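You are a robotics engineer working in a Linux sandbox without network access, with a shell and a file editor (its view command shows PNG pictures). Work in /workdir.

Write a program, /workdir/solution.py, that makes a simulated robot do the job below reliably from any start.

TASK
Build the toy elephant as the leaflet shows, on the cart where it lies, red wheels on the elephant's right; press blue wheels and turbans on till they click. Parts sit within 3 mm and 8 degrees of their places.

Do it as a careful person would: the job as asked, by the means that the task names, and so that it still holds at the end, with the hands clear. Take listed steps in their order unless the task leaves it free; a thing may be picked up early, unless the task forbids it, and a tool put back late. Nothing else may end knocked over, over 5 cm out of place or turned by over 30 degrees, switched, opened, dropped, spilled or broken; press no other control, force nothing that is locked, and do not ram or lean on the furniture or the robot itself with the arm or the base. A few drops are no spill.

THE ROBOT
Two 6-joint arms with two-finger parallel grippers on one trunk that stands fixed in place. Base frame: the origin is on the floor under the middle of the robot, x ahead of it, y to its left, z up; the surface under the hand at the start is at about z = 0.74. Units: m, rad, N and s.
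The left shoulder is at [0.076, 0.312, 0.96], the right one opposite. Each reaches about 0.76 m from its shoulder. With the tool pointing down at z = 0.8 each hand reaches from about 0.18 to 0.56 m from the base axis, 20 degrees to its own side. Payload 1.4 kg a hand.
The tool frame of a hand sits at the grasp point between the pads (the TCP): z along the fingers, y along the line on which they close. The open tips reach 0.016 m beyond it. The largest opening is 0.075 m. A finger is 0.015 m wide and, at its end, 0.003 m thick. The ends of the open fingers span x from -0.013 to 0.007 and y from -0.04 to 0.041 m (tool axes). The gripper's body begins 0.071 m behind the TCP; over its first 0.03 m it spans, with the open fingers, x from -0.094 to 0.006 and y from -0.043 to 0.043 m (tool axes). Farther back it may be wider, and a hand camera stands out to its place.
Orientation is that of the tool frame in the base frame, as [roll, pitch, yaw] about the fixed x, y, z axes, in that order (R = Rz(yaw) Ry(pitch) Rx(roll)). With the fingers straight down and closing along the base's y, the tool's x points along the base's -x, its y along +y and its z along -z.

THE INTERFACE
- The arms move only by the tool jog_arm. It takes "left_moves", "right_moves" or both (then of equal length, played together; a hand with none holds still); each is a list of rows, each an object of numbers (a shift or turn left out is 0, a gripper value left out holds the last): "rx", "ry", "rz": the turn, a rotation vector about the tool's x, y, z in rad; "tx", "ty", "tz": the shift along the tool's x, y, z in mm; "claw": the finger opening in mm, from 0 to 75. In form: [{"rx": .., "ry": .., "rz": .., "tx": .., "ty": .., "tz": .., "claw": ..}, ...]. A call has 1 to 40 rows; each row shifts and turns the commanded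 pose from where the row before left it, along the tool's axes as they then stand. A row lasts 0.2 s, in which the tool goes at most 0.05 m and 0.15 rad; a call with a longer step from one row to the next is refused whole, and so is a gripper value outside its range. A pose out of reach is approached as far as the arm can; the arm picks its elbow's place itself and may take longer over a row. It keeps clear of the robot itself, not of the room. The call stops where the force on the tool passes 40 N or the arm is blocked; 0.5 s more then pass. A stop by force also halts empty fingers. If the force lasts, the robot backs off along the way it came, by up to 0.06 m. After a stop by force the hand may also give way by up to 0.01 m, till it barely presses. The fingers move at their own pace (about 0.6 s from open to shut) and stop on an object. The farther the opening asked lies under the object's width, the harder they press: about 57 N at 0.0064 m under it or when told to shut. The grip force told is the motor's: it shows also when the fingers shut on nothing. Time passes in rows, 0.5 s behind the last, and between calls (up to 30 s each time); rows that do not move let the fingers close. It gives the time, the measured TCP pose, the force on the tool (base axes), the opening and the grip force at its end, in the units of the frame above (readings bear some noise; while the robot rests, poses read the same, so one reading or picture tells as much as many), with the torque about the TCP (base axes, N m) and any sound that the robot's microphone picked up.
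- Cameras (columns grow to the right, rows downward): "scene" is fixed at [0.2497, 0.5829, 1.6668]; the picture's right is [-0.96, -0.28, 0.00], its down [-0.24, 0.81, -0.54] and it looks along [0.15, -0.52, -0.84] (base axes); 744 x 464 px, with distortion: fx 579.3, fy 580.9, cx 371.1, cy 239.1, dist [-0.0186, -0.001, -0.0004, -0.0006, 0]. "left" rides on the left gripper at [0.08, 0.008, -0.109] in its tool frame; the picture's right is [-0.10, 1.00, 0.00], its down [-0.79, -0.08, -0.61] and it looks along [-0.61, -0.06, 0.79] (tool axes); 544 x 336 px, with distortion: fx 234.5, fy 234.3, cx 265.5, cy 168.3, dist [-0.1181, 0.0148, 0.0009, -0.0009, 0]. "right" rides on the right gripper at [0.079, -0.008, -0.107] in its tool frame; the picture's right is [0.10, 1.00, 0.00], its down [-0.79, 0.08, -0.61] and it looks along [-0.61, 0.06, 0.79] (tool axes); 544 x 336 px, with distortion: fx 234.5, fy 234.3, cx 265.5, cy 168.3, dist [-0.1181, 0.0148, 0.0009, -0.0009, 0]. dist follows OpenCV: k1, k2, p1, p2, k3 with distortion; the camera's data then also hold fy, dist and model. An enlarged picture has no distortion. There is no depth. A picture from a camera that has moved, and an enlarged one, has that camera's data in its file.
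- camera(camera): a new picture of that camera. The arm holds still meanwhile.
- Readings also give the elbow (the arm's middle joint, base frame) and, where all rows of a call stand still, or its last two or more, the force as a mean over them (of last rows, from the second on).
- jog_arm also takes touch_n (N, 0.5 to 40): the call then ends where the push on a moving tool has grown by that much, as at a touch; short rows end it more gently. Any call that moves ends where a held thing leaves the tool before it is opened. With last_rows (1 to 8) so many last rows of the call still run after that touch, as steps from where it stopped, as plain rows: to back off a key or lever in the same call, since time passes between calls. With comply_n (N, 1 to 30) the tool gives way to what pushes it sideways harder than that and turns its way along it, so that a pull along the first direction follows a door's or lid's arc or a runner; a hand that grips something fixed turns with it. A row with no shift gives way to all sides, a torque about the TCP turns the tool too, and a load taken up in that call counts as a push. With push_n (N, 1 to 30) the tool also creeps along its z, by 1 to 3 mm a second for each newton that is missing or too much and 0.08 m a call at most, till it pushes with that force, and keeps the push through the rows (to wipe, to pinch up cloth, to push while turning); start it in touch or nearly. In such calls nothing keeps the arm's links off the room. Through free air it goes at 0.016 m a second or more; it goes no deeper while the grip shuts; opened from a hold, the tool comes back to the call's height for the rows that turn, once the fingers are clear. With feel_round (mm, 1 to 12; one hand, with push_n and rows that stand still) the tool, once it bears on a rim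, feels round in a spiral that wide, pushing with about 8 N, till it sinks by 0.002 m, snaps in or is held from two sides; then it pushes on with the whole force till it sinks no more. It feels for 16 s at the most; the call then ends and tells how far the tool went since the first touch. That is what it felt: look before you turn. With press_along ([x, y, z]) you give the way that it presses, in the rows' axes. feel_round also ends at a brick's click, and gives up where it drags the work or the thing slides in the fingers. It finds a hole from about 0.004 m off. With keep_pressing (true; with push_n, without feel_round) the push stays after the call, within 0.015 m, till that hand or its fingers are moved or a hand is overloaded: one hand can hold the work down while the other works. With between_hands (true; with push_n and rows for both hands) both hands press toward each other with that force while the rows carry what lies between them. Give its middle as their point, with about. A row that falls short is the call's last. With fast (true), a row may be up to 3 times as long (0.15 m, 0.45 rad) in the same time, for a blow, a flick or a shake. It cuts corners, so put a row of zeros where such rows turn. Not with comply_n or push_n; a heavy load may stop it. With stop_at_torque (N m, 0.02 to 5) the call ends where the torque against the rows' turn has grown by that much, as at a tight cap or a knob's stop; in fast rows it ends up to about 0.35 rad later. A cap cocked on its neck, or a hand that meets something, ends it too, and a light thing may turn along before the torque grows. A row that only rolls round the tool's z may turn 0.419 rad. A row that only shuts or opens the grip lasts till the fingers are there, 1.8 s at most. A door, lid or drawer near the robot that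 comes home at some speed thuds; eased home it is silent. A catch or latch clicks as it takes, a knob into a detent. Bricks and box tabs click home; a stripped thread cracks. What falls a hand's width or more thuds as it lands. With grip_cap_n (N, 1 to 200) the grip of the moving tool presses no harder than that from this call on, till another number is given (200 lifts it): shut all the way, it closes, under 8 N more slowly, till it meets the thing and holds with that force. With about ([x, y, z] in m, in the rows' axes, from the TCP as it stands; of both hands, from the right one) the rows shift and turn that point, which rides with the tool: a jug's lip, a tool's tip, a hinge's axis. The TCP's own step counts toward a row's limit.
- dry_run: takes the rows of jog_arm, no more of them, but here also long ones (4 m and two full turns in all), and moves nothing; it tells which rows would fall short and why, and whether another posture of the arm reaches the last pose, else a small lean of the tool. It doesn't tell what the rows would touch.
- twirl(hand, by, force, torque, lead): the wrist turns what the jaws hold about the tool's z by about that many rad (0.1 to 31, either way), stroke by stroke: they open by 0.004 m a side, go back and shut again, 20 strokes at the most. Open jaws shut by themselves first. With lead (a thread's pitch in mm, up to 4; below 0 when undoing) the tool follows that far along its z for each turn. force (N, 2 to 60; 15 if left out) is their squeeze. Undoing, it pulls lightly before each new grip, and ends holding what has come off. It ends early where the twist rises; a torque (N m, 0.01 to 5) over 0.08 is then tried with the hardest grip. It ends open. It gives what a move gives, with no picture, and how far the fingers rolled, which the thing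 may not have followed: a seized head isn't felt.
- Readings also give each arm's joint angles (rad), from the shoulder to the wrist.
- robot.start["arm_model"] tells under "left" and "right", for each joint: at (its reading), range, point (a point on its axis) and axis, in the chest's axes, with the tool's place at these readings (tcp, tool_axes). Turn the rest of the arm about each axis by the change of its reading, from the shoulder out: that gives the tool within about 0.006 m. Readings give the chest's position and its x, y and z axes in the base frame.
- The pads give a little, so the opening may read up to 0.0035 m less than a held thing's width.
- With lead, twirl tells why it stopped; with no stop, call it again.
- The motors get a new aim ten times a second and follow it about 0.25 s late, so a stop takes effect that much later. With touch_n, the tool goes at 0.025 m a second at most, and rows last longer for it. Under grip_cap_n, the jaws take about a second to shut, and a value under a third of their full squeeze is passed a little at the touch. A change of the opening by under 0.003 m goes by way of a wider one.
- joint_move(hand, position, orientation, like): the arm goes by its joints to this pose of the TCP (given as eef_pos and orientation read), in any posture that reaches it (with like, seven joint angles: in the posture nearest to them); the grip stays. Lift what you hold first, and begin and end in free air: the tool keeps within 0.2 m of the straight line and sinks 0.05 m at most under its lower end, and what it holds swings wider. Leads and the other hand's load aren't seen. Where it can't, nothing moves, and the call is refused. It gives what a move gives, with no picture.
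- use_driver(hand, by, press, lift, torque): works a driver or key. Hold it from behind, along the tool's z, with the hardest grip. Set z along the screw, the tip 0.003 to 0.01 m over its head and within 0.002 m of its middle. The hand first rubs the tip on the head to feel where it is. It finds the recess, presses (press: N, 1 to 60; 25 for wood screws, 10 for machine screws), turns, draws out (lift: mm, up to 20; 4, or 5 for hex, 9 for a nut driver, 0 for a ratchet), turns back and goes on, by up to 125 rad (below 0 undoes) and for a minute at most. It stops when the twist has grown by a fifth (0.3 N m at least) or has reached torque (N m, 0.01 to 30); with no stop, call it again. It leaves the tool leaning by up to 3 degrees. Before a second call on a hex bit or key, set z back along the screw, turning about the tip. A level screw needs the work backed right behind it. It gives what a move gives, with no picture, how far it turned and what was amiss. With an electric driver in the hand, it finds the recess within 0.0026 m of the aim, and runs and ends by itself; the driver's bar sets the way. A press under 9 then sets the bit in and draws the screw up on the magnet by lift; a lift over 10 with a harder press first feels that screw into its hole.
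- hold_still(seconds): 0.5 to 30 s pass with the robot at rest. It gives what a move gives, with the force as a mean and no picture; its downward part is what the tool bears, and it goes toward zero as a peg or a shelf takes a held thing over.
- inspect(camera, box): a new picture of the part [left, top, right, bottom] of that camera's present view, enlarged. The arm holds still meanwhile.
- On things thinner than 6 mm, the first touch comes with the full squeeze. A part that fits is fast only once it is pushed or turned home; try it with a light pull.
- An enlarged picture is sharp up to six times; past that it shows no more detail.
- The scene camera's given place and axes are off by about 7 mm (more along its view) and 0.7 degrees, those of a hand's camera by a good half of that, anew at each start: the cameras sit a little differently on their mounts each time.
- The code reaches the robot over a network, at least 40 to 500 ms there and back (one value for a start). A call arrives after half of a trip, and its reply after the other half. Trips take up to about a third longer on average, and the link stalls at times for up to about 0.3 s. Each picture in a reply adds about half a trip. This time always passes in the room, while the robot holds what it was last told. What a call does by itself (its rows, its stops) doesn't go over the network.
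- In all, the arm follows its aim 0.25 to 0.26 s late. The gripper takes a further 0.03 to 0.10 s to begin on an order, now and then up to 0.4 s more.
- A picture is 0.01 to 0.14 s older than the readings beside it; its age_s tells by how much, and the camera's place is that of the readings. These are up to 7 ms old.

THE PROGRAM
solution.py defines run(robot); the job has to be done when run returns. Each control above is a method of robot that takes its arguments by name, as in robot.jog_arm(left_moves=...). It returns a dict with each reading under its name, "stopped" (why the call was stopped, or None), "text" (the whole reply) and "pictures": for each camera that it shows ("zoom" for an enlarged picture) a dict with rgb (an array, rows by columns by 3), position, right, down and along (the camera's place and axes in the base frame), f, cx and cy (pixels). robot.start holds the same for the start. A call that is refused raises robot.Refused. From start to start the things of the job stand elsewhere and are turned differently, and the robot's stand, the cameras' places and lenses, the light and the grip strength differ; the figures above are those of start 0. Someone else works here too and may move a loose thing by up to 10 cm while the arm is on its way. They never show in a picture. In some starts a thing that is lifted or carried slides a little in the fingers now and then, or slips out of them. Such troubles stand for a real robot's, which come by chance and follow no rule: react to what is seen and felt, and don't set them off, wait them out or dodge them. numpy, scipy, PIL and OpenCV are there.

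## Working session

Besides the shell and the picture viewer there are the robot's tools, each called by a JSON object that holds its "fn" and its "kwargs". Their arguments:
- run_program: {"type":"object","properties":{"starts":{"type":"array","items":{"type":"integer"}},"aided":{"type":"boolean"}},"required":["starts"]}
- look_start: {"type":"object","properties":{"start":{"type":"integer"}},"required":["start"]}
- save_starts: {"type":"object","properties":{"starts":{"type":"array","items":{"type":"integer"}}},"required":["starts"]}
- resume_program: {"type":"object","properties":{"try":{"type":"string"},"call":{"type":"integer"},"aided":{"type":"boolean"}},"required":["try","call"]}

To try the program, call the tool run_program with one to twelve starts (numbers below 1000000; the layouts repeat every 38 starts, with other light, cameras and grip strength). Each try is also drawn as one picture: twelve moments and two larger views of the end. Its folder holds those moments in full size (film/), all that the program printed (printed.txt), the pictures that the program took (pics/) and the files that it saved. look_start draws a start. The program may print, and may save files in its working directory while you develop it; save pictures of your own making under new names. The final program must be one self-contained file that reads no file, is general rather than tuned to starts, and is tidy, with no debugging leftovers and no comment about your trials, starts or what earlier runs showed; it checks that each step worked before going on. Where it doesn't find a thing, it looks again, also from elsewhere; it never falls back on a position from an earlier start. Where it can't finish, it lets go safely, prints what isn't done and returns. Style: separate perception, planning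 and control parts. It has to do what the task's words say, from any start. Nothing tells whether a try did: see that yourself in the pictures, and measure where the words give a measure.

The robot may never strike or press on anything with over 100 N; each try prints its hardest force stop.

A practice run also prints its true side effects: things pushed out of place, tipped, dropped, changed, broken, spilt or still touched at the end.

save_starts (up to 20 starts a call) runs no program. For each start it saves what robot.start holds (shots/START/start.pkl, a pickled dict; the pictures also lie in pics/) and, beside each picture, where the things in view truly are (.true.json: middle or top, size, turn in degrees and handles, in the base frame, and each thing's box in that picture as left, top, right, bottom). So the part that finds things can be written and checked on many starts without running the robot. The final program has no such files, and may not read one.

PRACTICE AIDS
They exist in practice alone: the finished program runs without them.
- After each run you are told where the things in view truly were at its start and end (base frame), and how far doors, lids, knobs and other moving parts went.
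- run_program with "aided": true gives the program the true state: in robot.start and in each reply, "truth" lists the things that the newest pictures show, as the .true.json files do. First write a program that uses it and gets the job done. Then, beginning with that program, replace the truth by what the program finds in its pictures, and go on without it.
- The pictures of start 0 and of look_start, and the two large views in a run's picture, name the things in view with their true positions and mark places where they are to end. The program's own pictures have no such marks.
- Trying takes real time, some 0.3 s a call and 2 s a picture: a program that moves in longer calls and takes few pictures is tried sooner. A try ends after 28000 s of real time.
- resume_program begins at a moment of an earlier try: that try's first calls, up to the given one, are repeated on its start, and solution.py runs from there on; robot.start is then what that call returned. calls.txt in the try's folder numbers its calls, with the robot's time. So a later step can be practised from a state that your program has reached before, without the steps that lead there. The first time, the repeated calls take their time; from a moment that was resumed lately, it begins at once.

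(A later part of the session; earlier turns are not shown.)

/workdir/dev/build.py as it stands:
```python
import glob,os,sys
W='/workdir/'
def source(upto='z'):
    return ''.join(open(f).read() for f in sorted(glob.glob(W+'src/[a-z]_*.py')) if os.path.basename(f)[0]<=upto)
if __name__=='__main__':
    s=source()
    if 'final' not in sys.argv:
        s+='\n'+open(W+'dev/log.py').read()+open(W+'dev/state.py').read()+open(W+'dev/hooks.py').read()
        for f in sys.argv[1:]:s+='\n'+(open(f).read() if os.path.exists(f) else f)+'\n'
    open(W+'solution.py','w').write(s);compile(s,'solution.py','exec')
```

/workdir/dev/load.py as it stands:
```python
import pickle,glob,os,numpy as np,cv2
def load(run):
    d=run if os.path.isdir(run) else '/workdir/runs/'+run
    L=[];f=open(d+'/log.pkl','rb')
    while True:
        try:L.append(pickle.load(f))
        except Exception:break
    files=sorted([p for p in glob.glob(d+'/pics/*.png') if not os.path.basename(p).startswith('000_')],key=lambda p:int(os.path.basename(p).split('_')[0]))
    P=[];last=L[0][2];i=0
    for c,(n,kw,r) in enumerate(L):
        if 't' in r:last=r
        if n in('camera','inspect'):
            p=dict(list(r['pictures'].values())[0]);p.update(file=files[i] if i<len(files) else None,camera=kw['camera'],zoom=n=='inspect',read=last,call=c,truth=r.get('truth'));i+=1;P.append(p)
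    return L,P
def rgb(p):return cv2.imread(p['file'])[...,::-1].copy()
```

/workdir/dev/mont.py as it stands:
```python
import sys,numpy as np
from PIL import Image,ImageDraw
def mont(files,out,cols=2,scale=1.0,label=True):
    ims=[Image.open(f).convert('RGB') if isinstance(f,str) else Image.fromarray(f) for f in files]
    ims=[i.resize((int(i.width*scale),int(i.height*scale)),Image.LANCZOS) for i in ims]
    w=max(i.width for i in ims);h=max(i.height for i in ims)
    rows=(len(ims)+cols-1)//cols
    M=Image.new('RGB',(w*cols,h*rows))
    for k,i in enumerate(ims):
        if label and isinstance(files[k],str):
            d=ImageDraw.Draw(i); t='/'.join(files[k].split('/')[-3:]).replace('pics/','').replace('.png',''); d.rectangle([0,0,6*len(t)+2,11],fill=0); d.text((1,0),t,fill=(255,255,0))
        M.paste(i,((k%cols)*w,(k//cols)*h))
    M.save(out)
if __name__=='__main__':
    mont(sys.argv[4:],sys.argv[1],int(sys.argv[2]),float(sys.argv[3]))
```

{"fn": "run_program", "kwargs": {"starts": [32,33,34,35,36,37,285,304,305,306,307,311]}}

```text
start 32: the program ran to its end; ended at 706 s after 363 calls; force stops 0; side effects: none; picture: runs/041_start32/film.png
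truly, at the start (base frame, m): red wheel with axle middle [0.468, 0.18, 0.768], turned -69.0 degrees; red wheel with axle middle [0.548, 0.18, 0.768], turned -69.0 degrees; wooden elephant middle [0.677, 0.253, 0.791], turned 101.0 degrees; elephant ears middle [0.683, -0.207, 0.77], turned -90.0 degrees; red saddle middle [0.539, 0.286, 0.76], turned 8.0 degrees; yellow seat middle [0.449, 0.358, 0.751], turned 47.0 degrees; toy parasol middle [0.506, -0.36, 0.776], turned -53.0 degrees; blue rider middle [0.515, 0.074, 0.764], turned 71.0 degrees; green guard middle [0.387, -0.222, 0.762], turned -175.0 degrees; blue rider middle [0.425, -0.028, 0.764], turned 145.0 degrees; green guard middle [0.613, -0.128, 0.762], turned -67.0 degrees; blue wheel middle [0.468, -0.17, 0.768], turned 180.0 degrees; blue wheel middle [0.548, -0.17, 0.768], turned 180.0 degrees; orange turban middle [0.423, -0.42, 0.748], turned 136.0 degrees; orange turban middle [0.505, -0.255, 0.748], turned -86.0 degrees; jar middle [0.513, 0.455, 0.756], turned -90.0 degrees
truly, at the end (base frame, m): red wheel with axle middle [0.502, -0.021, 0.767], turned 1.0 degrees; red wheel with axle middle [0.662, -0.021, 0.767], turned 0.0 degrees; wooden elephant middle [0.561, -0.021, 0.839], turned -180.0 degrees; elephant ears middle [0.683, -0.207, 0.77], turned -90.0 degrees; red saddle middle [0.539, 0.286, 0.76], turned 8.0 degrees; yellow seat middle [0.449, 0.358, 0.751], turned 47.0 degrees; toy parasol middle [0.506, -0.36, 0.776], turned -53.0 degrees; blue rider middle [0.413, 0.027, 0.764], turned 41.0 degrees; green guard middle [0.387, -0.222, 0.762], turned -175.0 degrees; blue rider middle [0.425, -0.028, 0.764], turned 145.0 degrees; green guard middle [0.413, -0.084, 0.762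], turned -125.0 degrees; blue wheel middle [0.503, -0.059, 0.767], turned 1.0 degrees; blue wheel middle [0.662, -0.059, 0.767], turned 0.0 degrees; orange turban middle [0.423, -0.42, 0.748], turned 136.0 degrees; orange turban middle [0.505, -0.255, 0.748], turned -86.0 degrees; red parcel middle [0.473, 0.565, 0.757], turned -93.0 degrees
[350] ## Setback at the ears: no way to do it was found
[353] ## Setback at the ears: no way to do it was found
[356] ## Setback at the ears: no way to do it was found
[359] ## Setback at the ears: no way to do it was found
[362] ## Setback at the ears: no way to do it was found
[363] ## Stopped, since no way to do it was found. Not done: ears, saddle, seat, rear rider, front rider, rear turban, front turban, parasol, rear guard, front guard.

start 33: the program ran to its end; ended at 1102 s after 702 calls; force stops 0; side effects: none; picture: runs/041_start33/film.png
truly, at the start (base frame, m): red wheel with axle middle [0.318, 0.28, 0.768], turned -69.0 degrees; red wheel with axle middle [0.398, 0.28, 0.768], turned -69.0 degrees; wooden elephant middle [0.538, 0.275, 0.791], turned 130.0 degrees; elephant ears middle [0.533, -0.107, 0.77], turned -90.0 degrees; red saddle middle [0.489, 0.398, 0.76], turned -104.0 degrees; yellow seat middle [0.642, 0.406, 0.751], turned 29.0 degrees; toy parasol middle [0.518, -0.293, 0.776], turned -106.0 degrees; blue rider middle [0.417, -0.266, 0.764], turned -171.0 degrees; green guard middle [0.46, -0.145, 0.762], turned 164.0 degrees; blue rider middle [0.407, -0.152, 0.764], turned -57.0 degrees; green guard middle [0.626, -0.047, 0.762], turned 132.0 degrees; blue wheel middle [0.318, -0.07, 0.768], turned 180.0 degrees; blue wheel middle [0.398, -0.07, 0.768],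 turned 180.0 degrees; orange turban middle [0.585, -0.13, 0.748], turned 58.0 degrees; orange turban middle [0.389, -0.01, 0.748], turned 101.0 degrees; pine toy cart middle [0.433, 0.08, 0.776], turned 180.0 degrees
truly, at the end (base frame, m): red wheel with axle middle [0.353, 0.079, 0.767], turned -180.0 degrees; red wheel with axle middle [0.513, 0.078, 0.767], turned 0.0 degrees; wooden elephant middle [0.411, 0.08, 0.839], turned -179.0 degrees; elephant ears middle [0.382, 0.079, 0.866], turned -90.0 degrees; red saddle middle [0.437, 0.08, 0.862], turned -179.0 degrees; yellow seat middle [0.437, 0.08, 0.893], turned 2.0 degrees; toy parasol middle [0.437, 0.08, 0.943], turned 123.0 degrees; blue rider middle [0.459, 0.081, 0.916], turned -156.0 degrees; green guard middle [0.545, 0.08, 0.805], turned 133.0 degrees; blue rider middle [0.414, 0.08, 0.916], turned 6.0 degrees; green guard middle [0.319, 0.079, 0.805], turned 177.0 degrees; blue wheel middle [0.353, 0.041, 0.767], turned -180.0 degrees; blue wheel middle [0.513, 0.04, 0.767], turned -180.0 degrees; orange turban middle [0.459, 0.081, 0.942], turned 134.0 degrees; orange turban middle [0.414, 0.08, 0.942], turned -48.0 degrees; gilt spire middle [0.273, -0.48, 0.76], turned -90.0 degrees
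[702] ## The elephant is built.

start 34: the program ran to its end; ended at 1331 s after 829 calls; force stops 0; side effects: none; picture: runs/041_start34/film.png
truly, at the start (base frame, m): red wheel with axle middle [0.368, 0.23, 0.768], turned -69.0 degrees; red wheel with axle middle [0.448, 0.23, 0.768], turned -69.0 degrees; wooden elephant middle [0.57, 0.345, 0.791], turned 23.0 degrees; elephant ears middle [0.583, -0.157, 0.77], turned -90.0 degrees; red saddle middle [0.589, 0.194, 0.76], turned -3.0 degrees; yellow seat middle [0.337, 0.363, 0.751], turned -26.0 degrees; toy parasol middle [0.598, -0.333, 0.776], turned 97.0 degrees; blue rider middle [0.425, -0.056, 0.764], turned -116.0 degrees; green guard middle [0.278, -0.216, 0.762], turned 54.0 degrees; blue rider middle [0.515, -0.173, 0.764], turned -147.0 degrees; green guard middle [0.449, -0.34, 0.762], turned 64.0 degrees; blue wheel middle [0.368, -0.12, 0.768], turned 180.0 degrees; blue wheel middle [0.448, -0.12, 0.768], turned 180.0 degrees; orange turban middle [0.366, -0.172, 0.748], turned -162.0 degrees; orange turban middle [0.546, -0.057, 0.748], turned 129.0 degrees; pine toy cart middle [0.483, 0.03, 0.776], turned 180.0 degrees
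truly, at the end (base frame, m): red wheel with axle middle [0.563, 0.028, 0.767], turned -1.0 degrees; red wheel with axle middle [0.403, 0.03, 0.767], turned -1.0 degrees; wooden elephant middle [0.461, 0.03, 0.839], turned 179.0 degrees; elephant ears middle [0.433, 0.031, 0.866], turned -91.0 degrees; red saddle middle [0.487, 0.029, 0.862], turned -1.0 degrees; yellow seat middle [0.487, 0.029, 0.893], turned -1.0 degrees; toy parasol middle [0.487, 0.029, 0.943], turned 167.0 degrees; blue rider middle [0.51, 0.028, 0.916], turned -163.0 degrees; green guard middle [0.596, 0.027, 0.805], turned 69.0 degrees; blue rider middle [0.465, 0.03, 0.916], turned -148.0 degrees; green guard middle [0.37, 0.032, 0.805], turned 107.0 degrees; blue wheel middle [0.402, -0.008, 0.767], turned -1.0 degrees; orange turban middle [0.51, 0.028, 0.942], turned -134.0 degrees; orange turban middle [0.465, 0.03, 0.942], turned 129.0 degrees; gilt spire middle [0.323, -0.53, 0.76], turned -90.0 degrees; orange roof tier middle [0.398, -0.493, 0.748], turned -89.0 degrees
[829] ## The elephant is built.

start 35: the program ran to its end; ended at 996 s after 662 calls; force stops 0; side effects: none; picture: runs/041_start35/film.png
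truly, at the start (base frame, m): red wheel with axle middle [0.418, 0.33, 0.768], turned -69.0 degrees; red wheel with axle middle [0.498, 0.33, 0.768], turned -69.0 degrees; wooden elephant middle [0.619, 0.338, 0.791], turned 49.0 degrees; elephant ears middle [0.633, -0.057, 0.77], turned -90.0 degrees; red saddle middle [0.392, 0.461, 0.76], turned -70.0 degrees; yellow seat middle [0.364, 0.209, 0.751], turned 26.0 degrees; toy parasol middle [0.418, -0.109, 0.776], turned -108.0 degrees; blue rider middle [0.703, -0.045, 0.764], turned -142.0 degrees; green guard middle [0.544, -0.227, 0.762], turned -27.0 degrees; blue rider middle [0.605, 0.069, 0.764], turned -173.0 degrees; green guard middle [0.318, 0.104, 0.762], turned -59.0 degrees; blue wheel middle [0.418, -0.02, 0.768], turned 180.0 degrees; blue wheel middle [0.498, -0.02, 0.768], turned 180.0 degrees; orange turban middle [0.35, 0.02, 0.748], turned -115.0 degrees; orange turban middle [0.493, -0.228, 0.748], turned -96.0 degrees; gilt spire middle [0.373, -0.43, 0.76], turned -90.0 degrees
truly, at the end (base frame, m): red wheel with axle middle [0.453, 0.129, 0.767], turned -180.0 degrees; red wheel with axle middle [0.613, 0.128, 0.767], turned 0.0 degrees; wooden elephant middle [0.512, 0.13, 0.839], turned 180.0 degrees; elephant ears middle [0.484, 0.13, 0.866], turned -90.0 degrees; red saddle middle [0.538, 0.13, 0.862], turned 0.0 degrees; yellow seat middle [0.537, 0.13, 0.893], turned 0.0 degrees; toy parasol middle [0.418, -0.109, 0.776], turned -108.0 degrees; blue rider middle [0.703, -0.045, 0.764], turned -142.0 degrees; green guard middle [0.544, -0.227, 0.762], turned -27.0 degrees; blue rider middle [0.515, 0.13, 0.916], turned -171.0 degrees; green guard middle [0.318, 0.104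, 0.762], turned -59.0 degrees; blue wheel middle [0.453, 0.091, 0.767], turned 1.0 degrees; orange turban middle [0.35, 0.02, 0.748], turned -115.0 degrees; orange turban middle [0.493, -0.228, 0.748], turned -96.0 degrees; gilt spire middle [0.373, -0.43, 0.76], turned -90.0 degrees; green altar block middle [0.383, -0.57, 0.753], turned -86.0 degrees
[627] ## Setback at the front rider: no way to do it was found
[635] ## Setback at the front rider: no way to do it was found
[643] ## Setback at the front rider: no way to do it was found
[651] ## Setback at the front rider: no way to do it was found
[661] ## Setback at the front rider: no way to do it was found
[662] ## Stopped, since no way to do it was found. Not done: front rider, rear turban, front turban, parasol, rear guard, front guard.

start 36: the program ran to its end; ended at 1592 s after 965 calls; force stops 0; side effects: none; picture: runs/041_start36/film.png
truly, at the start (base frame, m): red wheel with axle middle [0.418, 0.38, 0.768], turned -69.0 degrees; red wheel with axle middle [0.498, 0.38, 0.768], turned -69.0 degrees; wooden elephant middle [0.626, 0.334, 0.791], turned -38.0 degrees; elephant ears middle [0.633, -0.007, 0.77], turned -90.0 degrees; red saddle middle [0.371, 0.272, 0.76], turned 106.0 degrees; yellow seat middle [0.412, 0.486, 0.751], turned 24.0 degrees; toy parasol middle [0.489, -0.11, 0.776], turned 124.0 degrees; blue rider middle [0.494, -0.192, 0.764], turned -58.0 degrees; green guard middle [0.35, 0.098, 0.762], turned -84.0 degrees; blue rider middle [0.643, -0.173, 0.764], turned -103.0 degrees; green guard middle [0.556, 0.089, 0.762], turned -4.0 degrees; blue wheel middle [0.418, 0.03, 0.768], turned 180.0 degrees; blue wheel middle [0.498, 0.03, 0.768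], turned 180.0 degrees; orange turban middle [0.617, 0.12, 0.748], turned -8.0 degrees; orange turban middle [0.679, 0.071, 0.748], turned -39.0 degrees; gilt spire middle [0.373, -0.38, 0.76], turned -90.0 degrees
truly, at the end (base frame, m): red wheel with axle middle [0.454, 0.178, 0.767], turned -179.0 degrees; wooden elephant middle [0.513, 0.18, 0.839], turned -179.0 degrees; elephant ears middle [0.484, 0.18, 0.866], turned -89.0 degrees; red saddle middle [0.538, 0.18, 0.862], turned -179.0 degrees; yellow seat middle [0.538, 0.18, 0.893], turned 1.0 degrees; toy parasol middle [0.537, 0.18, 0.943], turned -77.0 degrees; blue rider middle [0.515, 0.18, 0.916], turned -13.0 degrees; green guard middle [0.647, 0.181, 0.805], turned 170.0 degrees; blue rider middle [0.56, 0.18, 0.916], turned -87.0 degrees; green guard middle [0.42, 0.179, 0.805], turned -105.0 degrees; blue wheel middle [0.454, 0.14, 0.767], turned 1.0 degrees; blue wheel middle [0.614, 0.142, 0.767], turned 1.0 degrees; orange turban middle [0.515, 0.18, 0.942], turned -129.0 degrees; orange turban middle [0.56, 0.18, 0.942], turned -7.0 degrees; green altar block middle [0.383, -0.52, 0.753], turned -86.0 degrees; gilt spire middle [0.373, -0.38, 0.76], turned -90.0 degrees
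[802] ## Setback at the parasol: it doesn't sit in its place
[965] ## The elephant is built.

start 37: the program ran to its end; ended at 1302 s after 667 calls; force stops 0; side effects: none; picture: runs/041_start37/film.png
truly, at the start (base frame, m): red wheel with axle middle [0.318, 0.33, 0.768], turned -69.0 degrees; red wheel with axle middle [0.398, 0.33, 0.768], turned -69.0 degrees; wooden elephant middle [0.484, 0.293, 0.791], turned -111.0 degrees; elephant ears middle [0.533, -0.057, 0.77], turned -90.0 degrees; red saddle middle [0.482, 0.435, 0.76], turned 81.0 degrees; yellow seat middle [0.241, 0.249, 0.751], turned 39.0 degrees; toy parasol middle [0.418, -0.146, 0.776], turned 2.0 degrees; blue rider middle [0.37, -0.104, 0.764], turned -113.0 degrees; green guard middle [0.604, -0.093, 0.762], turned -155.0 degrees; blue rider middle [0.249, -0.023, 0.764], turned -103.0 degrees; green guard middle [0.262, 0.109, 0.762], turned -37.0 degrees; blue wheel middle [0.318, -0.02, 0.768], turned -180.0 degrees; blue wheel middle [0.398, -0.02, 0.768], turned -180.0 degrees; orange turban middle [0.314, 0.207, 0.748], turned -178.0 degrees; orange turban middle [0.382, 0.041, 0.748], turned 21.0 degrees; pine toy cart middle [0.433, 0.13, 0.776], turned -180.0 degrees
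truly, at the end (base frame, m): red wheel with axle middle [0.513, 0.129, 0.767], turned 0.0 degrees; red wheel with axle middle [0.353, 0.128, 0.767], turned -180.0 degrees; wooden elephant middle [0.411, 0.13, 0.839], turned -180.0 degrees; elephant ears middle [0.383, 0.13, 0.866], turned -90.0 degrees; red saddle middle [0.437, 0.13, 0.862], turned 0.0 degrees; yellow seat middle [0.437, 0.13, 0.893], turned 2.0 degrees; toy parasol middle [0.418, -0.146, 0.776], turned 2.0 degrees; blue rider middle [0.459, 0.13, 0.916], turned 114.0 degrees; green guard middle [0.604, -0.093, 0.762], turned -155.0 degrees; blue rider middle [0.415, 0.129, 0.916], turned -163.0 degrees; green guard middle [0.262, 0.109, 0.762], turned -37.0 degrees; blue wheel middle [0.353, 0.09, 0.767], turned -180.0 degrees; blue wheel middle [0.513, 0.091, 0.767], turned 0.0 degrees; orange turban middle [0.294, 0.141, 0.748], turned -162.0 degrees; orange turban middle [0.415, 0.129, 0.942], turned -9.0 degrees; gilt spire middle [0.273, -0.43, 0.76], turned -90.0 degrees
[609] ## Setback at the front turban: no way to do it was found
[624] ## Setback at the front turban: no way to do it was found
[633] ## Setback at the front turban: no way to do it was found
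[648] ## Setback at the front turban: no way to do it was found
[665] ## Setback at the front turban: no way to do it was found
[667] ## Stopped, since no way to do it was found. Not done: front turban, parasol, rear guard, front guard.

start 285: the program ran to its end; ended at 1524 s after 886 calls; force stops 0; side effects: none; picture: runs/041_start285/film.png
truly, at the start (base frame, m): red wheel with axle middle [0.318, 0.28, 0.768], turned -69.0 degrees; red wheel with axle middle [0.398, 0.28, 0.768], turned -69.0 degrees; wooden elephant middle [0.578, 0.238, 0.791], turned -73.0 degrees; elephant ears middle [0.533, -0.107, 0.77], turned -90.0 degrees; red saddle middle [0.232, 0.337, 0.76], turned 75.0 degrees; yellow seat middle [0.496, 0.214, 0.751], turned 71.0 degrees; toy parasol middle [0.511, -0.286, 0.776], turned 42.0 degrees; blue rider middle [0.25, -0.201, 0.764], turned 161.0 degrees; green guard middle [0.65, -0.203, 0.762], turned 43.0 degrees; blue rider middle [0.57, -0.096, 0.764], turned -47.0 degrees; green guard middle [0.38, -0.178, 0.762], turned -49.0 degrees; blue wheel middle [0.318, -0.07, 0.768], turned 180.0 degrees; blue wheel middle [0.398, -0.07, 0.768], turned 180.0 degrees; orange turban middle [0.254, -0.266, 0.748], turned 12.0 degrees; orange turban middle [0.366, 0.015, 0.748], turned -93.0 degrees; pine toy cart middle [0.433, 0.08, 0.776], turned 180.0 degrees
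truly, at the end (base frame, m): red wheel with axle middle [0.513, 0.078, 0.767], turned -1.0 degrees; red wheel with axle middle [0.353, 0.08, 0.767], turned 180.0 degrees; wooden elephant middle [0.412, 0.08, 0.839], turned 180.0 degrees; elephant ears middle [0.383, 0.081, 0.866], turned -90.0 degrees; red saddle middle [0.437, 0.08, 0.862], turned 0.0 degrees; yellow seat middle [0.437, 0.08, 0.893], turned -180.0 degrees; toy parasol middle [0.437, 0.081, 0.943], turned 124.0 degrees; blue rider middle [0.459, 0.081, 0.916], turned 159.0 degrees; green guard middle [0.32, 0.081, 0.805], turned 88.0 degrees; blue rider middle [0.414, 0.08, 0.916], turned -17.0 degrees; green guard middle [0.546, 0.079, 0.805], turned -63.0 degrees; blue wheel middle [0.353, 0.042, 0.767], turned 0.0 degrees; orange turban middle [0.414, 0.08, 0.942], turned -17.0 degrees; orange turban middle [0.459, 0.081, 0.942], turned 27.0 degrees; gilt spire middle [0.273, -0.48, 0.76], turned -90.0 degrees; green altar block middle [0.283, -0.62, 0.753], turned -86.0 degrees
[427] ## Setback at the saddle: the saddle isn't where it was
[886] ## The elephant is built.

start 304: the program ran to its end; ended at 1486 s after 936 calls; force stops 0; side effects: none; picture: runs/041_start304/film.png
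truly, at the start (base frame, m): red wheel with axle middle [0.318, 0.28, 0.768], turned -69.0 degrees; red wheel with axle middle [0.398, 0.28, 0.768], turned -69.0 degrees; wooden elephant middle [0.558, 0.37, 0.791], turned 152.0 degrees; elephant ears middle [0.533, -0.107, 0.77], turned -90.0 degrees; red saddle middle [0.486, 0.2, 0.76], turned -45.0 degrees; yellow seat middle [0.367, 0.424, 0.751], turned 17.0 degrees; toy parasol middle [0.494, -0.017, 0.776], turned -89.0 degrees; blue rider middle [0.598, -0.087, 0.764], turned 144.0 degrees; green guard middle [0.268, -0.143, 0.762], turned 41.0 degrees; blue rider middle [0.376, 0.009, 0.764], turned -62.0 degrees; green guard middle [0.259, -0.209, 0.762], turned -109.0 degrees; blue wheel middle [0.318, -0.07, 0.768], turned 180.0 degrees; blue wheel middle [0.398, -0.07, 0.768], turned 180.0 degrees; orange turban middle [0.599, -0.033, 0.748], turned 129.0 degrees; orange turban middle [0.309, 0.019, 0.748], turned -41.0 degrees; pine toy cart middle [0.433, 0.08, 0.776], turned 180.0 degrees
truly, at the end (base frame, m): red wheel with axle middle [0.354, 0.078, 0.767], turned 0.0 degrees; red wheel with axle middle [0.514, 0.079, 0.767], turned 0.0 degrees; wooden elephant middle [0.412, 0.08, 0.839], turned -180.0 degrees; elephant ears middle [0.384, 0.08, 0.866], turned -90.0 degrees; red saddle middle [0.437, 0.08, 0.862], turned 0.0 degrees; yellow seat middle [0.437, 0.08, 0.893], turned 0.0 degrees; toy parasol middle [0.437, 0.08, 0.943], turned -26.0 degrees; blue rider middle [0.414, 0.08, 0.916], turned 168.0 degrees; green guard middle [0.546, 0.08, 0.805], turned 57.0 degrees; blue rider middle [0.46, 0.081, 0.916], turned -62.0 degrees; green guard middle [0.321, 0.08, 0.805], turned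 87.0 degrees; blue wheel middle [0.354, 0.04, 0.767], turned 0.0 degrees; blue wheel middle [0.514, 0.041, 0.767], turned 2.0 degrees; orange turban middle [0.414, 0.08, 0.942], turned 136.0 degrees; orange turban middle [0.46, 0.081, 0.942], turned -162.0 degrees; gilt spire middle [0.273, -0.48, 0.76], turned -90.0 degrees
[936] ## The elephant is built.

start 305: the program ran to its end; ended at 1449 s after 850 calls; force stops 0; side effects: none; picture: runs/041_start305/film.png
truly, at the start (base frame, m): red wheel with axle middle [0.368, 0.33, 0.768], turned -69.0 degrees; red wheel with axle middle [0.448, 0.33, 0.768], turned -69.0 degrees; wooden elephant middle [0.589, 0.4, 0.791], turned -37.0 degrees; elephant ears middle [0.583, -0.057, 0.77], turned -90.0 degrees; red saddle middle [0.318, 0.423, 0.76], turned 153.0 degrees; yellow seat middle [0.293, 0.333, 0.751], turned 140.0 degrees; toy parasol middle [0.616, -0.18, 0.776], turned 106.0 degrees; blue rider middle [0.364, 0.012, 0.764], turned -29.0 degrees; green guard middle [0.282, -0.195, 0.762], turned -131.0 degrees; blue rider middle [0.678, 0.088, 0.764], turned -47.0 degrees; green guard middle [0.505, -0.142, 0.762], turned -95.0 degrees; blue wheel middle [0.368, -0.02, 0.768], turned 180.0 degrees; blue wheel middle [0.448, -0.02, 0.768], turned 180.0 degrees; orange turban middle [0.472, -0.092, 0.748], turned 94.0 degrees; orange turban middle [0.459, -0.175, 0.748], turned -64.0 degrees; gilt spire middle [0.323, -0.43, 0.76], turned -90.0 degrees
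truly, at the end (base frame, m): red wheel with axle middle [0.402, 0.129, 0.767], turned 1.0 degrees; red wheel with axle middle [0.562, 0.129, 0.767], turned 0.0 degrees; wooden elephant middle [0.46, 0.13, 0.839], turned 180.0 degrees; elephant ears middle [0.432, 0.13, 0.866], turned -90.0 degrees; red saddle middle [0.485, 0.129, 0.862], turned -180.0 degrees; yellow seat middle [0.485, 0.13, 0.893], turned -180.0 degrees; toy parasol middle [0.485, 0.13, 0.943], turned 169.0 degrees; blue rider middle [0.463, 0.13, 0.916], turned 153.0 degrees; green guard middle [0.595, 0.129, 0.805], turned -115.0 degrees; blue rider middle [0.508, 0.131, 0.916], turned 44.0 degrees; green guard middle [0.37, 0.129, 0.805], turned -56.0 degrees; blue wheel middle [0.402, 0.091, 0.767], turned -180.0 degrees; orange turban middle [0.463, 0.13, 0.942], turned 170.0 degrees; orange turban middle [0.508, 0.131, 0.942], turned 10.0 degrees; gilt spire middle [0.323, -0.43, 0.76], turned -90.0 degrees; green altar block middle [0.333, -0.57, 0.753], turned -86.0 degrees
[850] ## The elephant is built.

start 306: the program ran to its end; ended at 1166 s after 829 calls; force stops 0; side effects: none; picture: runs/041_start306/film.png
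truly, at the start (base frame, m): red wheel with axle middle [0.318, 0.28, 0.768], turned -69.0 degrees; red wheel with axle middle [0.398, 0.28, 0.768], turned -69.0 degrees; wooden elephant middle [0.515, 0.194, 0.791], turned 9.0 degrees; elephant ears middle [0.533, -0.107, 0.77], turned -90.0 degrees; red saddle middle [0.516, 0.263, 0.76], turned -164.0 degrees; yellow seat middle [0.477, 0.362, 0.751], turned 8.0 degrees; toy parasol middle [0.301, -0.26, 0.776], turned -78.0 degrees; blue rider middle [0.608, -0.122, 0.764], turned -34.0 degrees; green guard middle [0.702, -0.174, 0.762], turned -12.0 degrees; blue rider middle [0.46, -0.066, 0.764], turned 164.0 degrees; green guard middle [0.455, -0.279, 0.762], turned 107.0 degrees; blue wheel middle [0.318, -0.07, 0.768], turned 180.0 degrees; blue wheel middle [0.398, -0.07, 0.768], turned 180.0 degrees; orange turban middle [0.423, -0.216, 0.748], turned -55.0 degrees; orange turban middle [0.628, -0.225, 0.748], turned 72.0 degrees; gilt spire middle [0.273, -0.48, 0.76], turned -90.0 degrees
truly, at the end (base frame, m): red wheel with axle middle [0.512, 0.079, 0.767], turned 0.0 degrees; red wheel with axle middle [0.352, 0.079, 0.767], turned -180.0 degrees; wooden elephant middle [0.411, 0.08, 0.839], turned -180.0 degrees; elephant ears middle [0.383, 0.08, 0.866], turned -90.0 degrees; red saddle middle [0.436, 0.08, 0.862], turned -180.0 degrees; yellow seat middle [0.436, 0.08, 0.893], turned 2.0 degrees; toy parasol middle [0.437, 0.08, 0.943], turned -167.0 degrees; blue rider middle [0.414, 0.08, 0.916], turned 1.0 degrees; green guard middle [0.319, 0.08, 0.805], turned 1.0 degrees; blue rider middle [0.459, 0.08, 0.916], turned -133.0 degrees; green guard middle [0.545, 0.08, 0.805],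 turned -102.0 degrees; blue wheel middle [0.512, 0.041, 0.767], turned 180.0 degrees; blue wheel middle [0.352, 0.041, 0.767], turned 178.0 degrees; orange turban middle [0.459, 0.08, 0.942], turned 37.0 degrees; orange turban middle [0.414, 0.08, 0.942], turned 119.0 degrees; gilt spire middle [0.273, -0.48, 0.76], turned -90.0 degrees
[829] ## The elephant is built.

start 307: the program ran to its end; ended at 1181 s after 799 calls; force stops 0; side effects: none; picture: runs/041_start307/film.png
truly, at the start (base frame, m): red wheel with axle middle [0.318, 0.28, 0.768], turned -69.0 degrees; red wheel with axle middle [0.398, 0.28, 0.768], turned -69.0 degrees; wooden elephant middle [0.579, 0.307, 0.791], turned 36.0 degrees; elephant ears middle [0.533, -0.107, 0.77], turned -90.0 degrees; red saddle middle [0.321, 0.153, 0.76], turned 172.0 degrees; yellow seat middle [0.238, 0.128, 0.751], turned -126.0 degrees; toy parasol middle [0.263, -0.341, 0.776], turned 24.0 degrees; blue rider middle [0.339, -0.239, 0.764], turned -98.0 degrees; green guard middle [0.598, -0.015, 0.762], turned -172.0 degrees; blue rider middle [0.261, -0.059, 0.764], turned 69.0 degrees; green guard middle [0.446, -0.234, 0.762], turned 52.0 degrees; blue wheel middle [0.318, -0.07, 0.768], turned 180.0 degrees; blue wheel middle [0.398, -0.07, 0.768], turned 180.0 degrees; orange turban middle [0.275, -0.206, 0.748], turned 147.0 degrees; orange turban middle [0.471, -0.282, 0.748], turned -34.0 degrees; pine toy cart middle [0.433, 0.08, 0.776], turned 180.0 degrees
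truly, at the end (base frame, m): red wheel with axle middle [0.353, 0.079, 0.767], turned 0.0 degrees; red wheel with axle middle [0.513, 0.079, 0.767], turned 0.0 degrees; wooden elephant middle [0.411, 0.08, 0.839], turned 180.0 degrees; elephant ears middle [0.383, 0.08, 0.866], turned -90.0 degrees; red saddle middle [0.437, 0.079, 0.862], turned 180.0 degrees; yellow seat middle [0.437, 0.08, 0.893], turned 0.0 degrees; toy parasol middle [0.437, 0.08, 0.943], turned 9.0 degrees; blue rider middle [0.414, 0.08, 0.916], turned -1.0 degrees; green guard middle [0.32, 0.079, 0.805], turned -144.0 degrees; blue rider middle [0.459, 0.08, 0.916], turned 113.0 degrees; green guard middle [0.546, 0.08, 0.805], turned 170.0 degrees; blue wheel middle [0.513, 0.041, 0.767], turned 179.0 degrees; blue wheel middle [0.353, 0.041, 0.767], turned -180.0 degrees; orange turban middle [0.459, 0.08, 0.942], turned -139.0 degrees; orange turban middle [0.414, 0.08, 0.942], turned 61.0 degrees; gilt spire middle [0.273, -0.48, 0.76], turned -90.0 degrees
[799] ## The elephant is built.

start 311: the program ran to its end; ended at 1491 s after 771 calls; force stops 0; side effects: none; picture: runs/041_start311/film.png
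truly, at the start (base frame, m): red wheel with axle middle [0.368, 0.18, 0.768], turned -69.0 degrees; red wheel with axle middle [0.448, 0.18, 0.768], turned -69.0 degrees; wooden elephant middle [0.663, 0.221, 0.791], turned 6.0 degrees; elephant ears middle [0.583, -0.207, 0.77], turned -90.0 degrees; red saddle middle [0.342, 0.068, 0.76], turned -123.0 degrees; yellow seat middle [0.321, 0.287, 0.751], turned 16.0 degrees; toy parasol middle [0.342, -0.312, 0.776], turned 20.0 degrees; blue rider middle [0.29, -0.078, 0.764], turned -37.0 degrees; green guard middle [0.537, -0.153, 0.762], turned 175.0 degrees; blue rider middle [0.506, -0.275, 0.764], turned -139.0 degrees; green guard middle [0.533, -0.215, 0.762], turned 159.0 degrees; blue wheel middle [0.368, -0.17, 0.768], turned 180.0 degrees; blue wheel middle [0.448, -0.17, 0.768], turned 180.0 degrees; orange turban middle [0.56, -0.09, 0.748], turned 121.0 degrees; orange turban middle [0.342, -0.388, 0.748], turned 2.0 degrees; pine toy cart middle [0.483, -0.02, 0.776], turned 180.0 degrees
truly, at the end (base frame, m): red wheel with axle middle [0.563, -0.022, 0.767], turned 0.0 degrees; red wheel with axle middle [0.403, -0.022, 0.767], turned 0.0 degrees; wooden elephant middle [0.462, -0.021, 0.839], turned 180.0 degrees; elephant ears middle [0.434, -0.021, 0.866], turned -90.0 degrees; red saddle middle [0.488, -0.021, 0.862], turned -180.0 degrees; yellow seat middle [0.488, -0.021, 0.893], turned 0.0 degrees; toy parasol middle [0.488, -0.021, 0.943], turned 180.0 degrees; blue rider middle [0.465, -0.021, 0.916], turned 41.0 degrees; green guard middle [0.596, -0.02, 0.805], turned -143.0 degrees; blue rider middle [0.511, -0.021, 0.916], turned -34.0 degrees; green guard middle [0.371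, -0.02, 0.805], turned -170.0 degrees; blue wheel middle [0.403, -0.06, 0.767], turned 1.0 degrees; blue wheel middle [0.563, -0.06, 0.767], turned 0.0 degrees; orange turban middle [0.511, -0.021, 0.942], turned 108.0 degrees; orange turban middle [0.465, -0.021, 0.942], turned 92.0 degrees; red parcel middle [0.373, 0.565, 0.757], turned -93.0 degrees
[771] ## The elephant is built.
```

```bash
cd /workdir; grep -E "next_carry ->|##|turban" runs/041_start37/trace.txt | grep -vE "follow|settle" | cut -c1-170 | sed -n 1,60p; cat dev/off.py | cut -c1-200 | head -60
```

```text
[19]  find -> turban True scene  [309.8 214.  747.9] up1.00
[20]  find -> turban True scene  [378.3  48.8 747.9] up1.00
[33]  next_carry -> <axle 0.4 to front axle>
[79]  next_carry -> <axle 0.4 to rear axle>
[126]  next_carry -> <wheel 1.9 to front blue wheel>
[173]  next_carry -> <wheel 2.8 to rear blue wheel>
[222]  next_carry -> <elephant 0.0 to elephant>
[263]  next_carry -> <ears 1.2 to ears>
[309]  next_carry -> <saddle 0.2 to saddle>
[357]  next_carry -> <seat 2.2 to seat>
[411]  next_carry -> <rider 1.1 to rear rider>
[460]  next_carry -> <rider 1.5 to front rider>
[497] ADVANCE rear turban t=855 real=1321 cpu=149
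[498] next_carry rear turban None .
[498]  next_carry -> <turban 1.0 to rear turban>
[498] take turban <left c0.2 z[-0.0, 0.0, -1.0] x[ 0. -1. -0.] at[305.6 206.9 760.7] o39>
[508] ## Setback at the rear turban: the fingers don't close on the turban as they should
[519] ADVANCE rear turban t=901 real=1373 cpu=160
[523]  find -> turban True scene  [285.8 141.3 748.6] up1.00
[528] next_carry rear turban None .
[528]  next_carry -> <turban 2.0 to rear turban>
[528] take turban <left c0.6 z[0.1, 0.41, -0.91] x[0.2 0.9 0.4] at[372.8  36.2 760.8] o39>
[542] bring <turban 2.0 to rear turban>
[545] insert <left c0.2 z[0.32, 0.3, -0.9] x[0.6 0.6 0.4] at[402.6 127.2 954.6] o39> rear turban
[565] ADVANCE front turban t=997 real=1517 cpu=192
[566] next_carry front turban None .
[566]  next_carry -> None
[566] ## Setback at the front turban: no way to do it was found
[576] ADVANCE front turban t=1033 real=1583 cpu=214
[577] next_carry front turban None .
[577]  next_carry -> None
[577] ## Setback at the front turban: no way to do it was found
[584] ADVANCE front turban t=1059 real=1638 cpu=237
[585] next_carry front turban None .
[585]  next_carry -> None
[585] ## Setback at the front turban: no way to do it was found
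[598] ADVANCE front turban t=1094 real=1687 cpu=260
[600] next_carry front turban None .
[600]  next_carry -> None
[600] ## Setback at the front turban: no way to do it was found
[608] ADVANCE front turban t=1125 real=1739 cpu=282
[609] next_carry front turban None .
[609]  next_carry -> None
[609] ## Setback at the front turban: no way to do it was found
[622] ADVANCE front turban t=1160 real=1793 cpu=305
[624] next_carry front turban None .
[624]  next_carry -> None
[624] ## Setback at the front turban: no way to do it was found
[632] ADVANCE front turban t=1191 real=1837 cpu=326
[633] next_carry front turban None .
[633]  next_carry -> None
[633] ## Setback at the front turban: no way to do it was found
[646] ADVANCE front turban t=1226 real=1897 cpu=351
[648] next_carry front turban None .
[648]  next_carry -> None
[648] ## Setback at the front turban: no way to do it was found
[662] ADVANCE front turban t=1269 real=1964 cpu=376
[665] next_carry front turban None .
[665]  next_carry -> None
[665] ## Setback at the front turban: no way to do it was found
import os;os.environ['OPENBLAS_NUM_THREADS']='1'
import sys,json,pickle,time,glob;sys.path[:0]=['/workdir/dev']
from load import *
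import build
open('/workdir/tmp/lib.py','w').write(build.source())
exec(compile(build.source(),'/workdir/tmp/lib.py','exec'),globals())
from mont import mont
np.set_printoptions(precision=2,suppress=True,linewidth=200)
KINDS={k.name:k for k in (CART,AXLE,WHEEL,ELEPHANT,EARS,SADDLE,SEAT,RIDER,GUARD,TURBAN,PARASOL)}
def save(f,im):cv2.imwrite(f,im[...,::-1])
def truths(n):
    T={}
    for f in glob.glob(f'/workdir/shots/{n}/pics/*.true.json'):
        for t in json.load(open(f))['things']:
            if 'centre' in t:T[t['name'],tuple(t['centre'])]=t
    return list(T.values())
def overlay(pic,views,sc=1):
    im=cv2.resize(np.clip(pic.rgb,0,255).astype(np.uint8),None,fx=sc,fy=sc,interpolation=cv2.INTER_CUBIC)
    for f,o,J in views:
        if o.picture is not pic:continue
        w=getattr(o,'weights',np.zeros(len(o.pixels)))
        for u,k in zip(o.pixels,w):
            cv2.circle(im,tuple(int(v) for v in np.round(((u+.5)*sc-.5)*16)),14,(0,255,0) if k>.5 else (255,0,255),-1,cv2.LINE_AA,4)
    return im
class Still:
    """fake robot: start pictures only; zooms are resampled crops"""
    def __init__(s,n):s.start=pickle.load(open(f'/workdir/shots/{n}/start.pkl','rb'));s.n=0
    def camera(s,camera):return s.start
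    def inspect(s,camera,box):
        s.n+=1;p=s.start['pictures'][camera];k=min(2.5,p['rgb'].shape[1]/(box[2]-box[0]))
        im=cv2.resize(np.asarray(p['rgb'])[box[1]:box[3],box[0]:box[2]],None,fx=k,fy=k,interpolation=cv2.INTER_CUBIC)
        return {'pictures':{'zoom':dict(p,rgb=im,f=p['f']*k,fy=p['fy']*k,cx=(p['cx']-box[0])*k,cy=(p['cy']-box[1])*k)}}
def world_of(r):
    w=World(r)
    for n,h in w.hands.items():h.read(h.kinematics.inverse(tool_reading(r.start,n)),np.zeros(6),75)
    return w
def true_world(n,rng=None):
    rng=rng or np.random.default_rng(n);w=world_of(Still(n));tr=truths(n)
    e=[t for t in tr if 'ears' in t['name']][0]['centre'];C=np.array([e[0]*1e3-100,e[1]*1e3+187,740]);w.bench.T=pose(C);w.leaflet.T=pickle.load(open('/workdir/dev/leaflets.pkl','rb'))[n]
    for p in w.parts:
        if p.known:continue
        t=[t for t in tr if t['name'].endswith(p.kind.name)][0];tr.remove(t);c=np.array(t['centre'])*1e3-C
        p.T=pose((*c[:2],0),rz(rng.uniform(0,7) if p.kind is PARASOL else t['yaw']*DEG))@p.kind.rests[0][0];p.known=True
    return w
def put_hand(h,T,o=None):h.read(h.exact_joints(T),np.zeros(6),h.opening if o is None else o)
def lean(T):return np.arccos(-T[2,2])/DEG*(1 if T[2,0]<0 else -1)
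class FakePic(Picture):
    def __init__(s,f,W=480,H=360):
        super().__init__(dict(rgb=np.zeros((H,W,3)),f=f,cx=W/2,cy=H/2),None)
def render(w,bodies,at,az,el,dist=700,f=800):
    out=rz(az*DEG)@ry(-el*DEG)@X;R=tool_axes(-out,np.cross(Z,out));eye=pose(at+dist*out,R);p=FakePic(f)
    st=Stage(p,eye,[(t.shape,t.pose) for t in w.things()]+[b for body in bodies for b in body])
    u,v=np.meshgrid(np.arange(480),np.arange(360));rays=p.rays(np.c_[u.ravel(),v.ravel()].astype(float))@R.T
    c=np.vstack([st.cast(rays[i:i+20000])[1] for i in range(0,len(rays),20000)])
    return (255*(c/255)**.7).reshape(360,480,3).astype(np.uint8)
```

View /workdir/runs/041_start37/film.png

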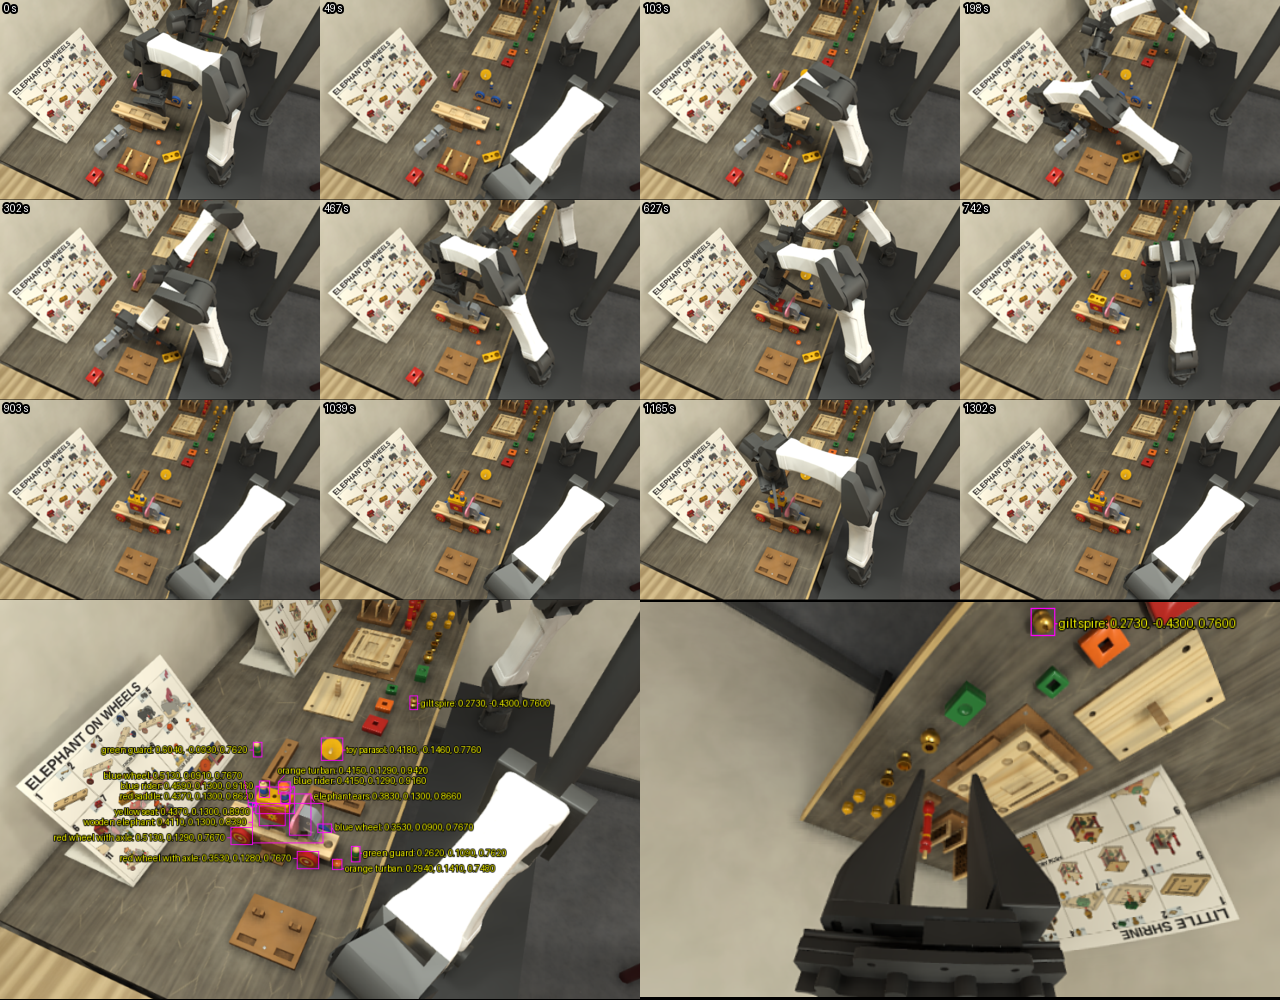

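```bash
cd /workdir && cat dev/snap.py | cut -c1-200; cat dev/state.py | cut -c1-200; ls runs/041_start37/snap | grep ^a | tr '\n' ' '; ls runs/041_start35/snap | grep ^a | tr '\n' ' '; ls runs/041_start32/snap | grep ^a | tr '\n' ' '; grep -E "next_carry ->| take |insert|##" runs/041_start32/trace.txt | cut -c1-150 | head -30
```

```text
from off import *
import gzip
exec(open('/workdir/dev/state.py').read())
class Replay:
    def __init__(s,run):
        s.dir='/workdir/runs/'+run;L,P=load(run);s.P={p['call']:p for p in P};s.L=L
        s.start=dict(L[0][2]);s.start['pictures']={k:dict(v,rgb=cv2.imread(f'{s.dir}/pics/000_{k}.png')[...,::-1]) for k,v in s.start['pictures'].items()}
        s.w=World(s);s.calls=sorted(int(f[-7:-3]) for f in glob.glob(s.dir+'/snap/s*'))
    def pic(s,c):
        p=s.P[c];return Picture(dict(p,rgb=rgb(p)),s.w.scene if p['camera']=='scene' else s.w.hands[p['camera']].camera)
    def at(s,c,kind='s'):
        d=pickle.load(gzip.open(f'{s.dir}/snap/{kind}{c:04d}.gz'));set_state(s.w,d['world']);s.d=d
        if kind=='s':return s.w.belief.members[d['part']],[s.pic(k) for k in d['calls']],d['strays']
def sheet(w,pics,part=None,sc=1,raw=False):
    views=w.belief.predict(pics,w.present(),[part] if part else w.things(),np.zeros(len(w.belief.P)))
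    for f,o,J in views:o.search(3);o.evidence(np.zeros(6),0)
    return [im for p in pics for im in ([overlay(p,[],sc)] if raw else [])+[overlay(p,views,sc)]]
def grid(ims,cols,h=336,w=544):
    ims=[cv2.resize(i,(w,h),interpolation=cv2.INTER_AREA) for i in ims]
    while len(ims)%cols:ims.append(0*ims[0])
    save('/workdir/tmp/v.png',np.vstack([np.hstack(ims[i:i+cols]) for i in range(0,len(ims),cols)]))
def pose_at(r,c):
    """belief of the last snapshot before c, arms as read at c"""
    r.at(max(k for k in r.calls if k<=c));w=r.w
    rep=next(r.L[j][2] for j in range(c,0,-1) if 'left_eef_pos' in r.L[j][2])
    for h in w.hands.values():h.read(h.kinematics.inverse(tool_reading(rep,h.name)),np.zeros(6),1e3*rep[h.name+'_gripper_width'])
    return w

def get_state(w):
    M=w.belief.members;S=[]
    for m in M:
        d={k:v for k,v in vars(m).items() if k in('T','errors','q','load','slack','known','opening','approved')}
        for k in('parent','held'):
            if hasattr(m,k):d[k]=None if getattr(m,k) is None else M.index(getattr(m,k))
        if hasattr(m,'site'):d['site']=m.site and m.site.name
        if isinstance(m,Hand):d['fixed']=[f.T for f in m.fingers+m.links]
        S.append(d)
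    import copy
    return copy.deepcopy((w.belief.P,S))
def set_state(w,state):
    import copy
    P,S=copy.deepcopy(state);M=w.belief.members
    for m,d in zip(M,S):
        if len(d.get('errors',()))==24:
            i=m.slots.start+18;d['errors']=np.insert(d['errors'],[18]*6,0);P=np.insert(np.insert(P,[i]*6,0,0),[i]*6,0,1);P[i:i+6,i:i+6]=np.diag(m.SPREAD[18:24]**2)
    w.belief.P=np.pad(P,(0,len(w.belief.P)-len(P)))
    for m,d in zip(M,S):
        for k,v in d.items():
            if k in('parent','held'):v=None if v is None else M[v]
            if k=='site':v=next((s for s in SITES if s.name==v),None)
            if k=='fixed':
                for f,T in zip(m.fingers+m.links,v):f.T=T
            else:setattr(m,k,v)
        m.memo=None
a0032.gz a0078.gz a0125.gz a0172.gz a0221.gz a0262.gz a0308.gz a0356.gz a0410.gz a0457.gz a0497.gz a0519.gz a0565.gz a0576.gz a0584.gz a0598.gz a0608.gz a0622.gz a0632.gz a0646.gz a0662.gz a0028.gz a0079.gz a0105.gz a0159.gz a0205.gz a0238.gz a0265.gz a0313.gz a0357.gz a0401.gz a0457.gz a0497.gz a0543.gz a0586.gz a0597.gz a0607.gz a0617.gz a0625.gz a0633.gz a0641.gz a0649.gz a0657.gz a0029.gz a0057.gz a0108.gz a0163.gz a0206.gz a0236.gz a0279.gz a0334.gz a0340.gz a0343.gz a0346.gz a0349.gz a0352.gz a0355.gz a0358.gz a0361.gz [30]  next_carry -> <rider 0.2 to [411.8  26.8 739.9]>
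[30] take rider <left c0.2 z[0.0, -0.17, -0.99] x[-0.  -1.   0.2] at[514.   74.5 764.8] o36>
[58]  next_carry -> <axle 0.6 to front axle>
[58] take axle <left c0.0 z[0.09, 0.0, -1.0] x[-1.   0.  -0.1] at[462.3 216.7 790. ] o31>
[78] insert <left c0.6 z[0.34, 0.0, -0.94] x[-0.9  0.  -0.3] at[492.1  28.8 788.2] o18> front axle
[109]  next_carry -> <axle 4.9 to rear axle>
[109] take axle <left c0.1 z[-0.0, -0.18, -0.98] x[-0.  -1.   0.2] at[547.8 221.9 780.1] o65>
[129] insert <left c1.5 z[0.7, -0.18, -0.69] x[-0.1 -1.   0.1] at[653.3  33.9 776.4] o52> rear axle
[164]  next_carry -> <wheel 1.2 to front blue wheel>
[164] take wheel <right c0.1 z[0.0, 0.34, -0.94] x[-0.   0.9  0.3] at[ 466.2 -178.7  773.9] o65>
[188] insert <right c0.8 z[0.23, 0.34, -0.91] x[-0.1  0.9  0.3] at[501.3 -69.1 773.4] o65> front blue wheel <left c0.6 z[0.22, -0.53, -0.82] x[-1.  -0
[207]  next_carry -> <guard 0.6 to [411.6 -85.3 739.9]>
[207] take guard <right c0.3 z[0.48, 0.13, -0.87] x[-0.8 -0.2 -0.5] at[ 608.1 -130.3  764. ] o36>
[237]  next_carry -> <wheel 2.2 to rear blue wheel>
[237] take wheel <right c0.1 z[0.0, 0.34, -0.94] x[0.  0.9 0.3] at[ 546.4 -179.5  777.3] o65>
[264] insert <right c1.5 z[0.47, 0.34, -0.82] x[-0.2  0.9  0.3] at[657.2 -68.5 775.6] o65> rear blue wheel <left c1.0 z[0.6, -0.53, -0.6] x[-0.7 -0.  
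[280]  next_carry -> <elephant 7.5 to elephant>
[280] take elephant <left c5.9 z[0.53, -0.55, -0.64] x[-0.4  0.5 -0.8] at[664.3 299.1 822.2] o60 askew>
[309] insert <left c1.0 z[0.89, -0.0, -0.45] x[-0.4 -0.  -0.9] at[503.1 -21.3 868.8] o46> elephant
[335]  next_carry -> None
[335] ## Setback at the ears: no way to do it was found
[341]  next_carry -> None
[341] ## Setback at the ears: no way to do it was found
[344]  next_carry -> None
[344] ## Setback at the ears: no way to do it was found
[347]  next_carry -> None
[347] ## Setback at the ears: no way to do it was found
[350]  next_carry -> None
[350] ## Setback at the ears: no way to do it was found
[353]  next_carry -> None
```

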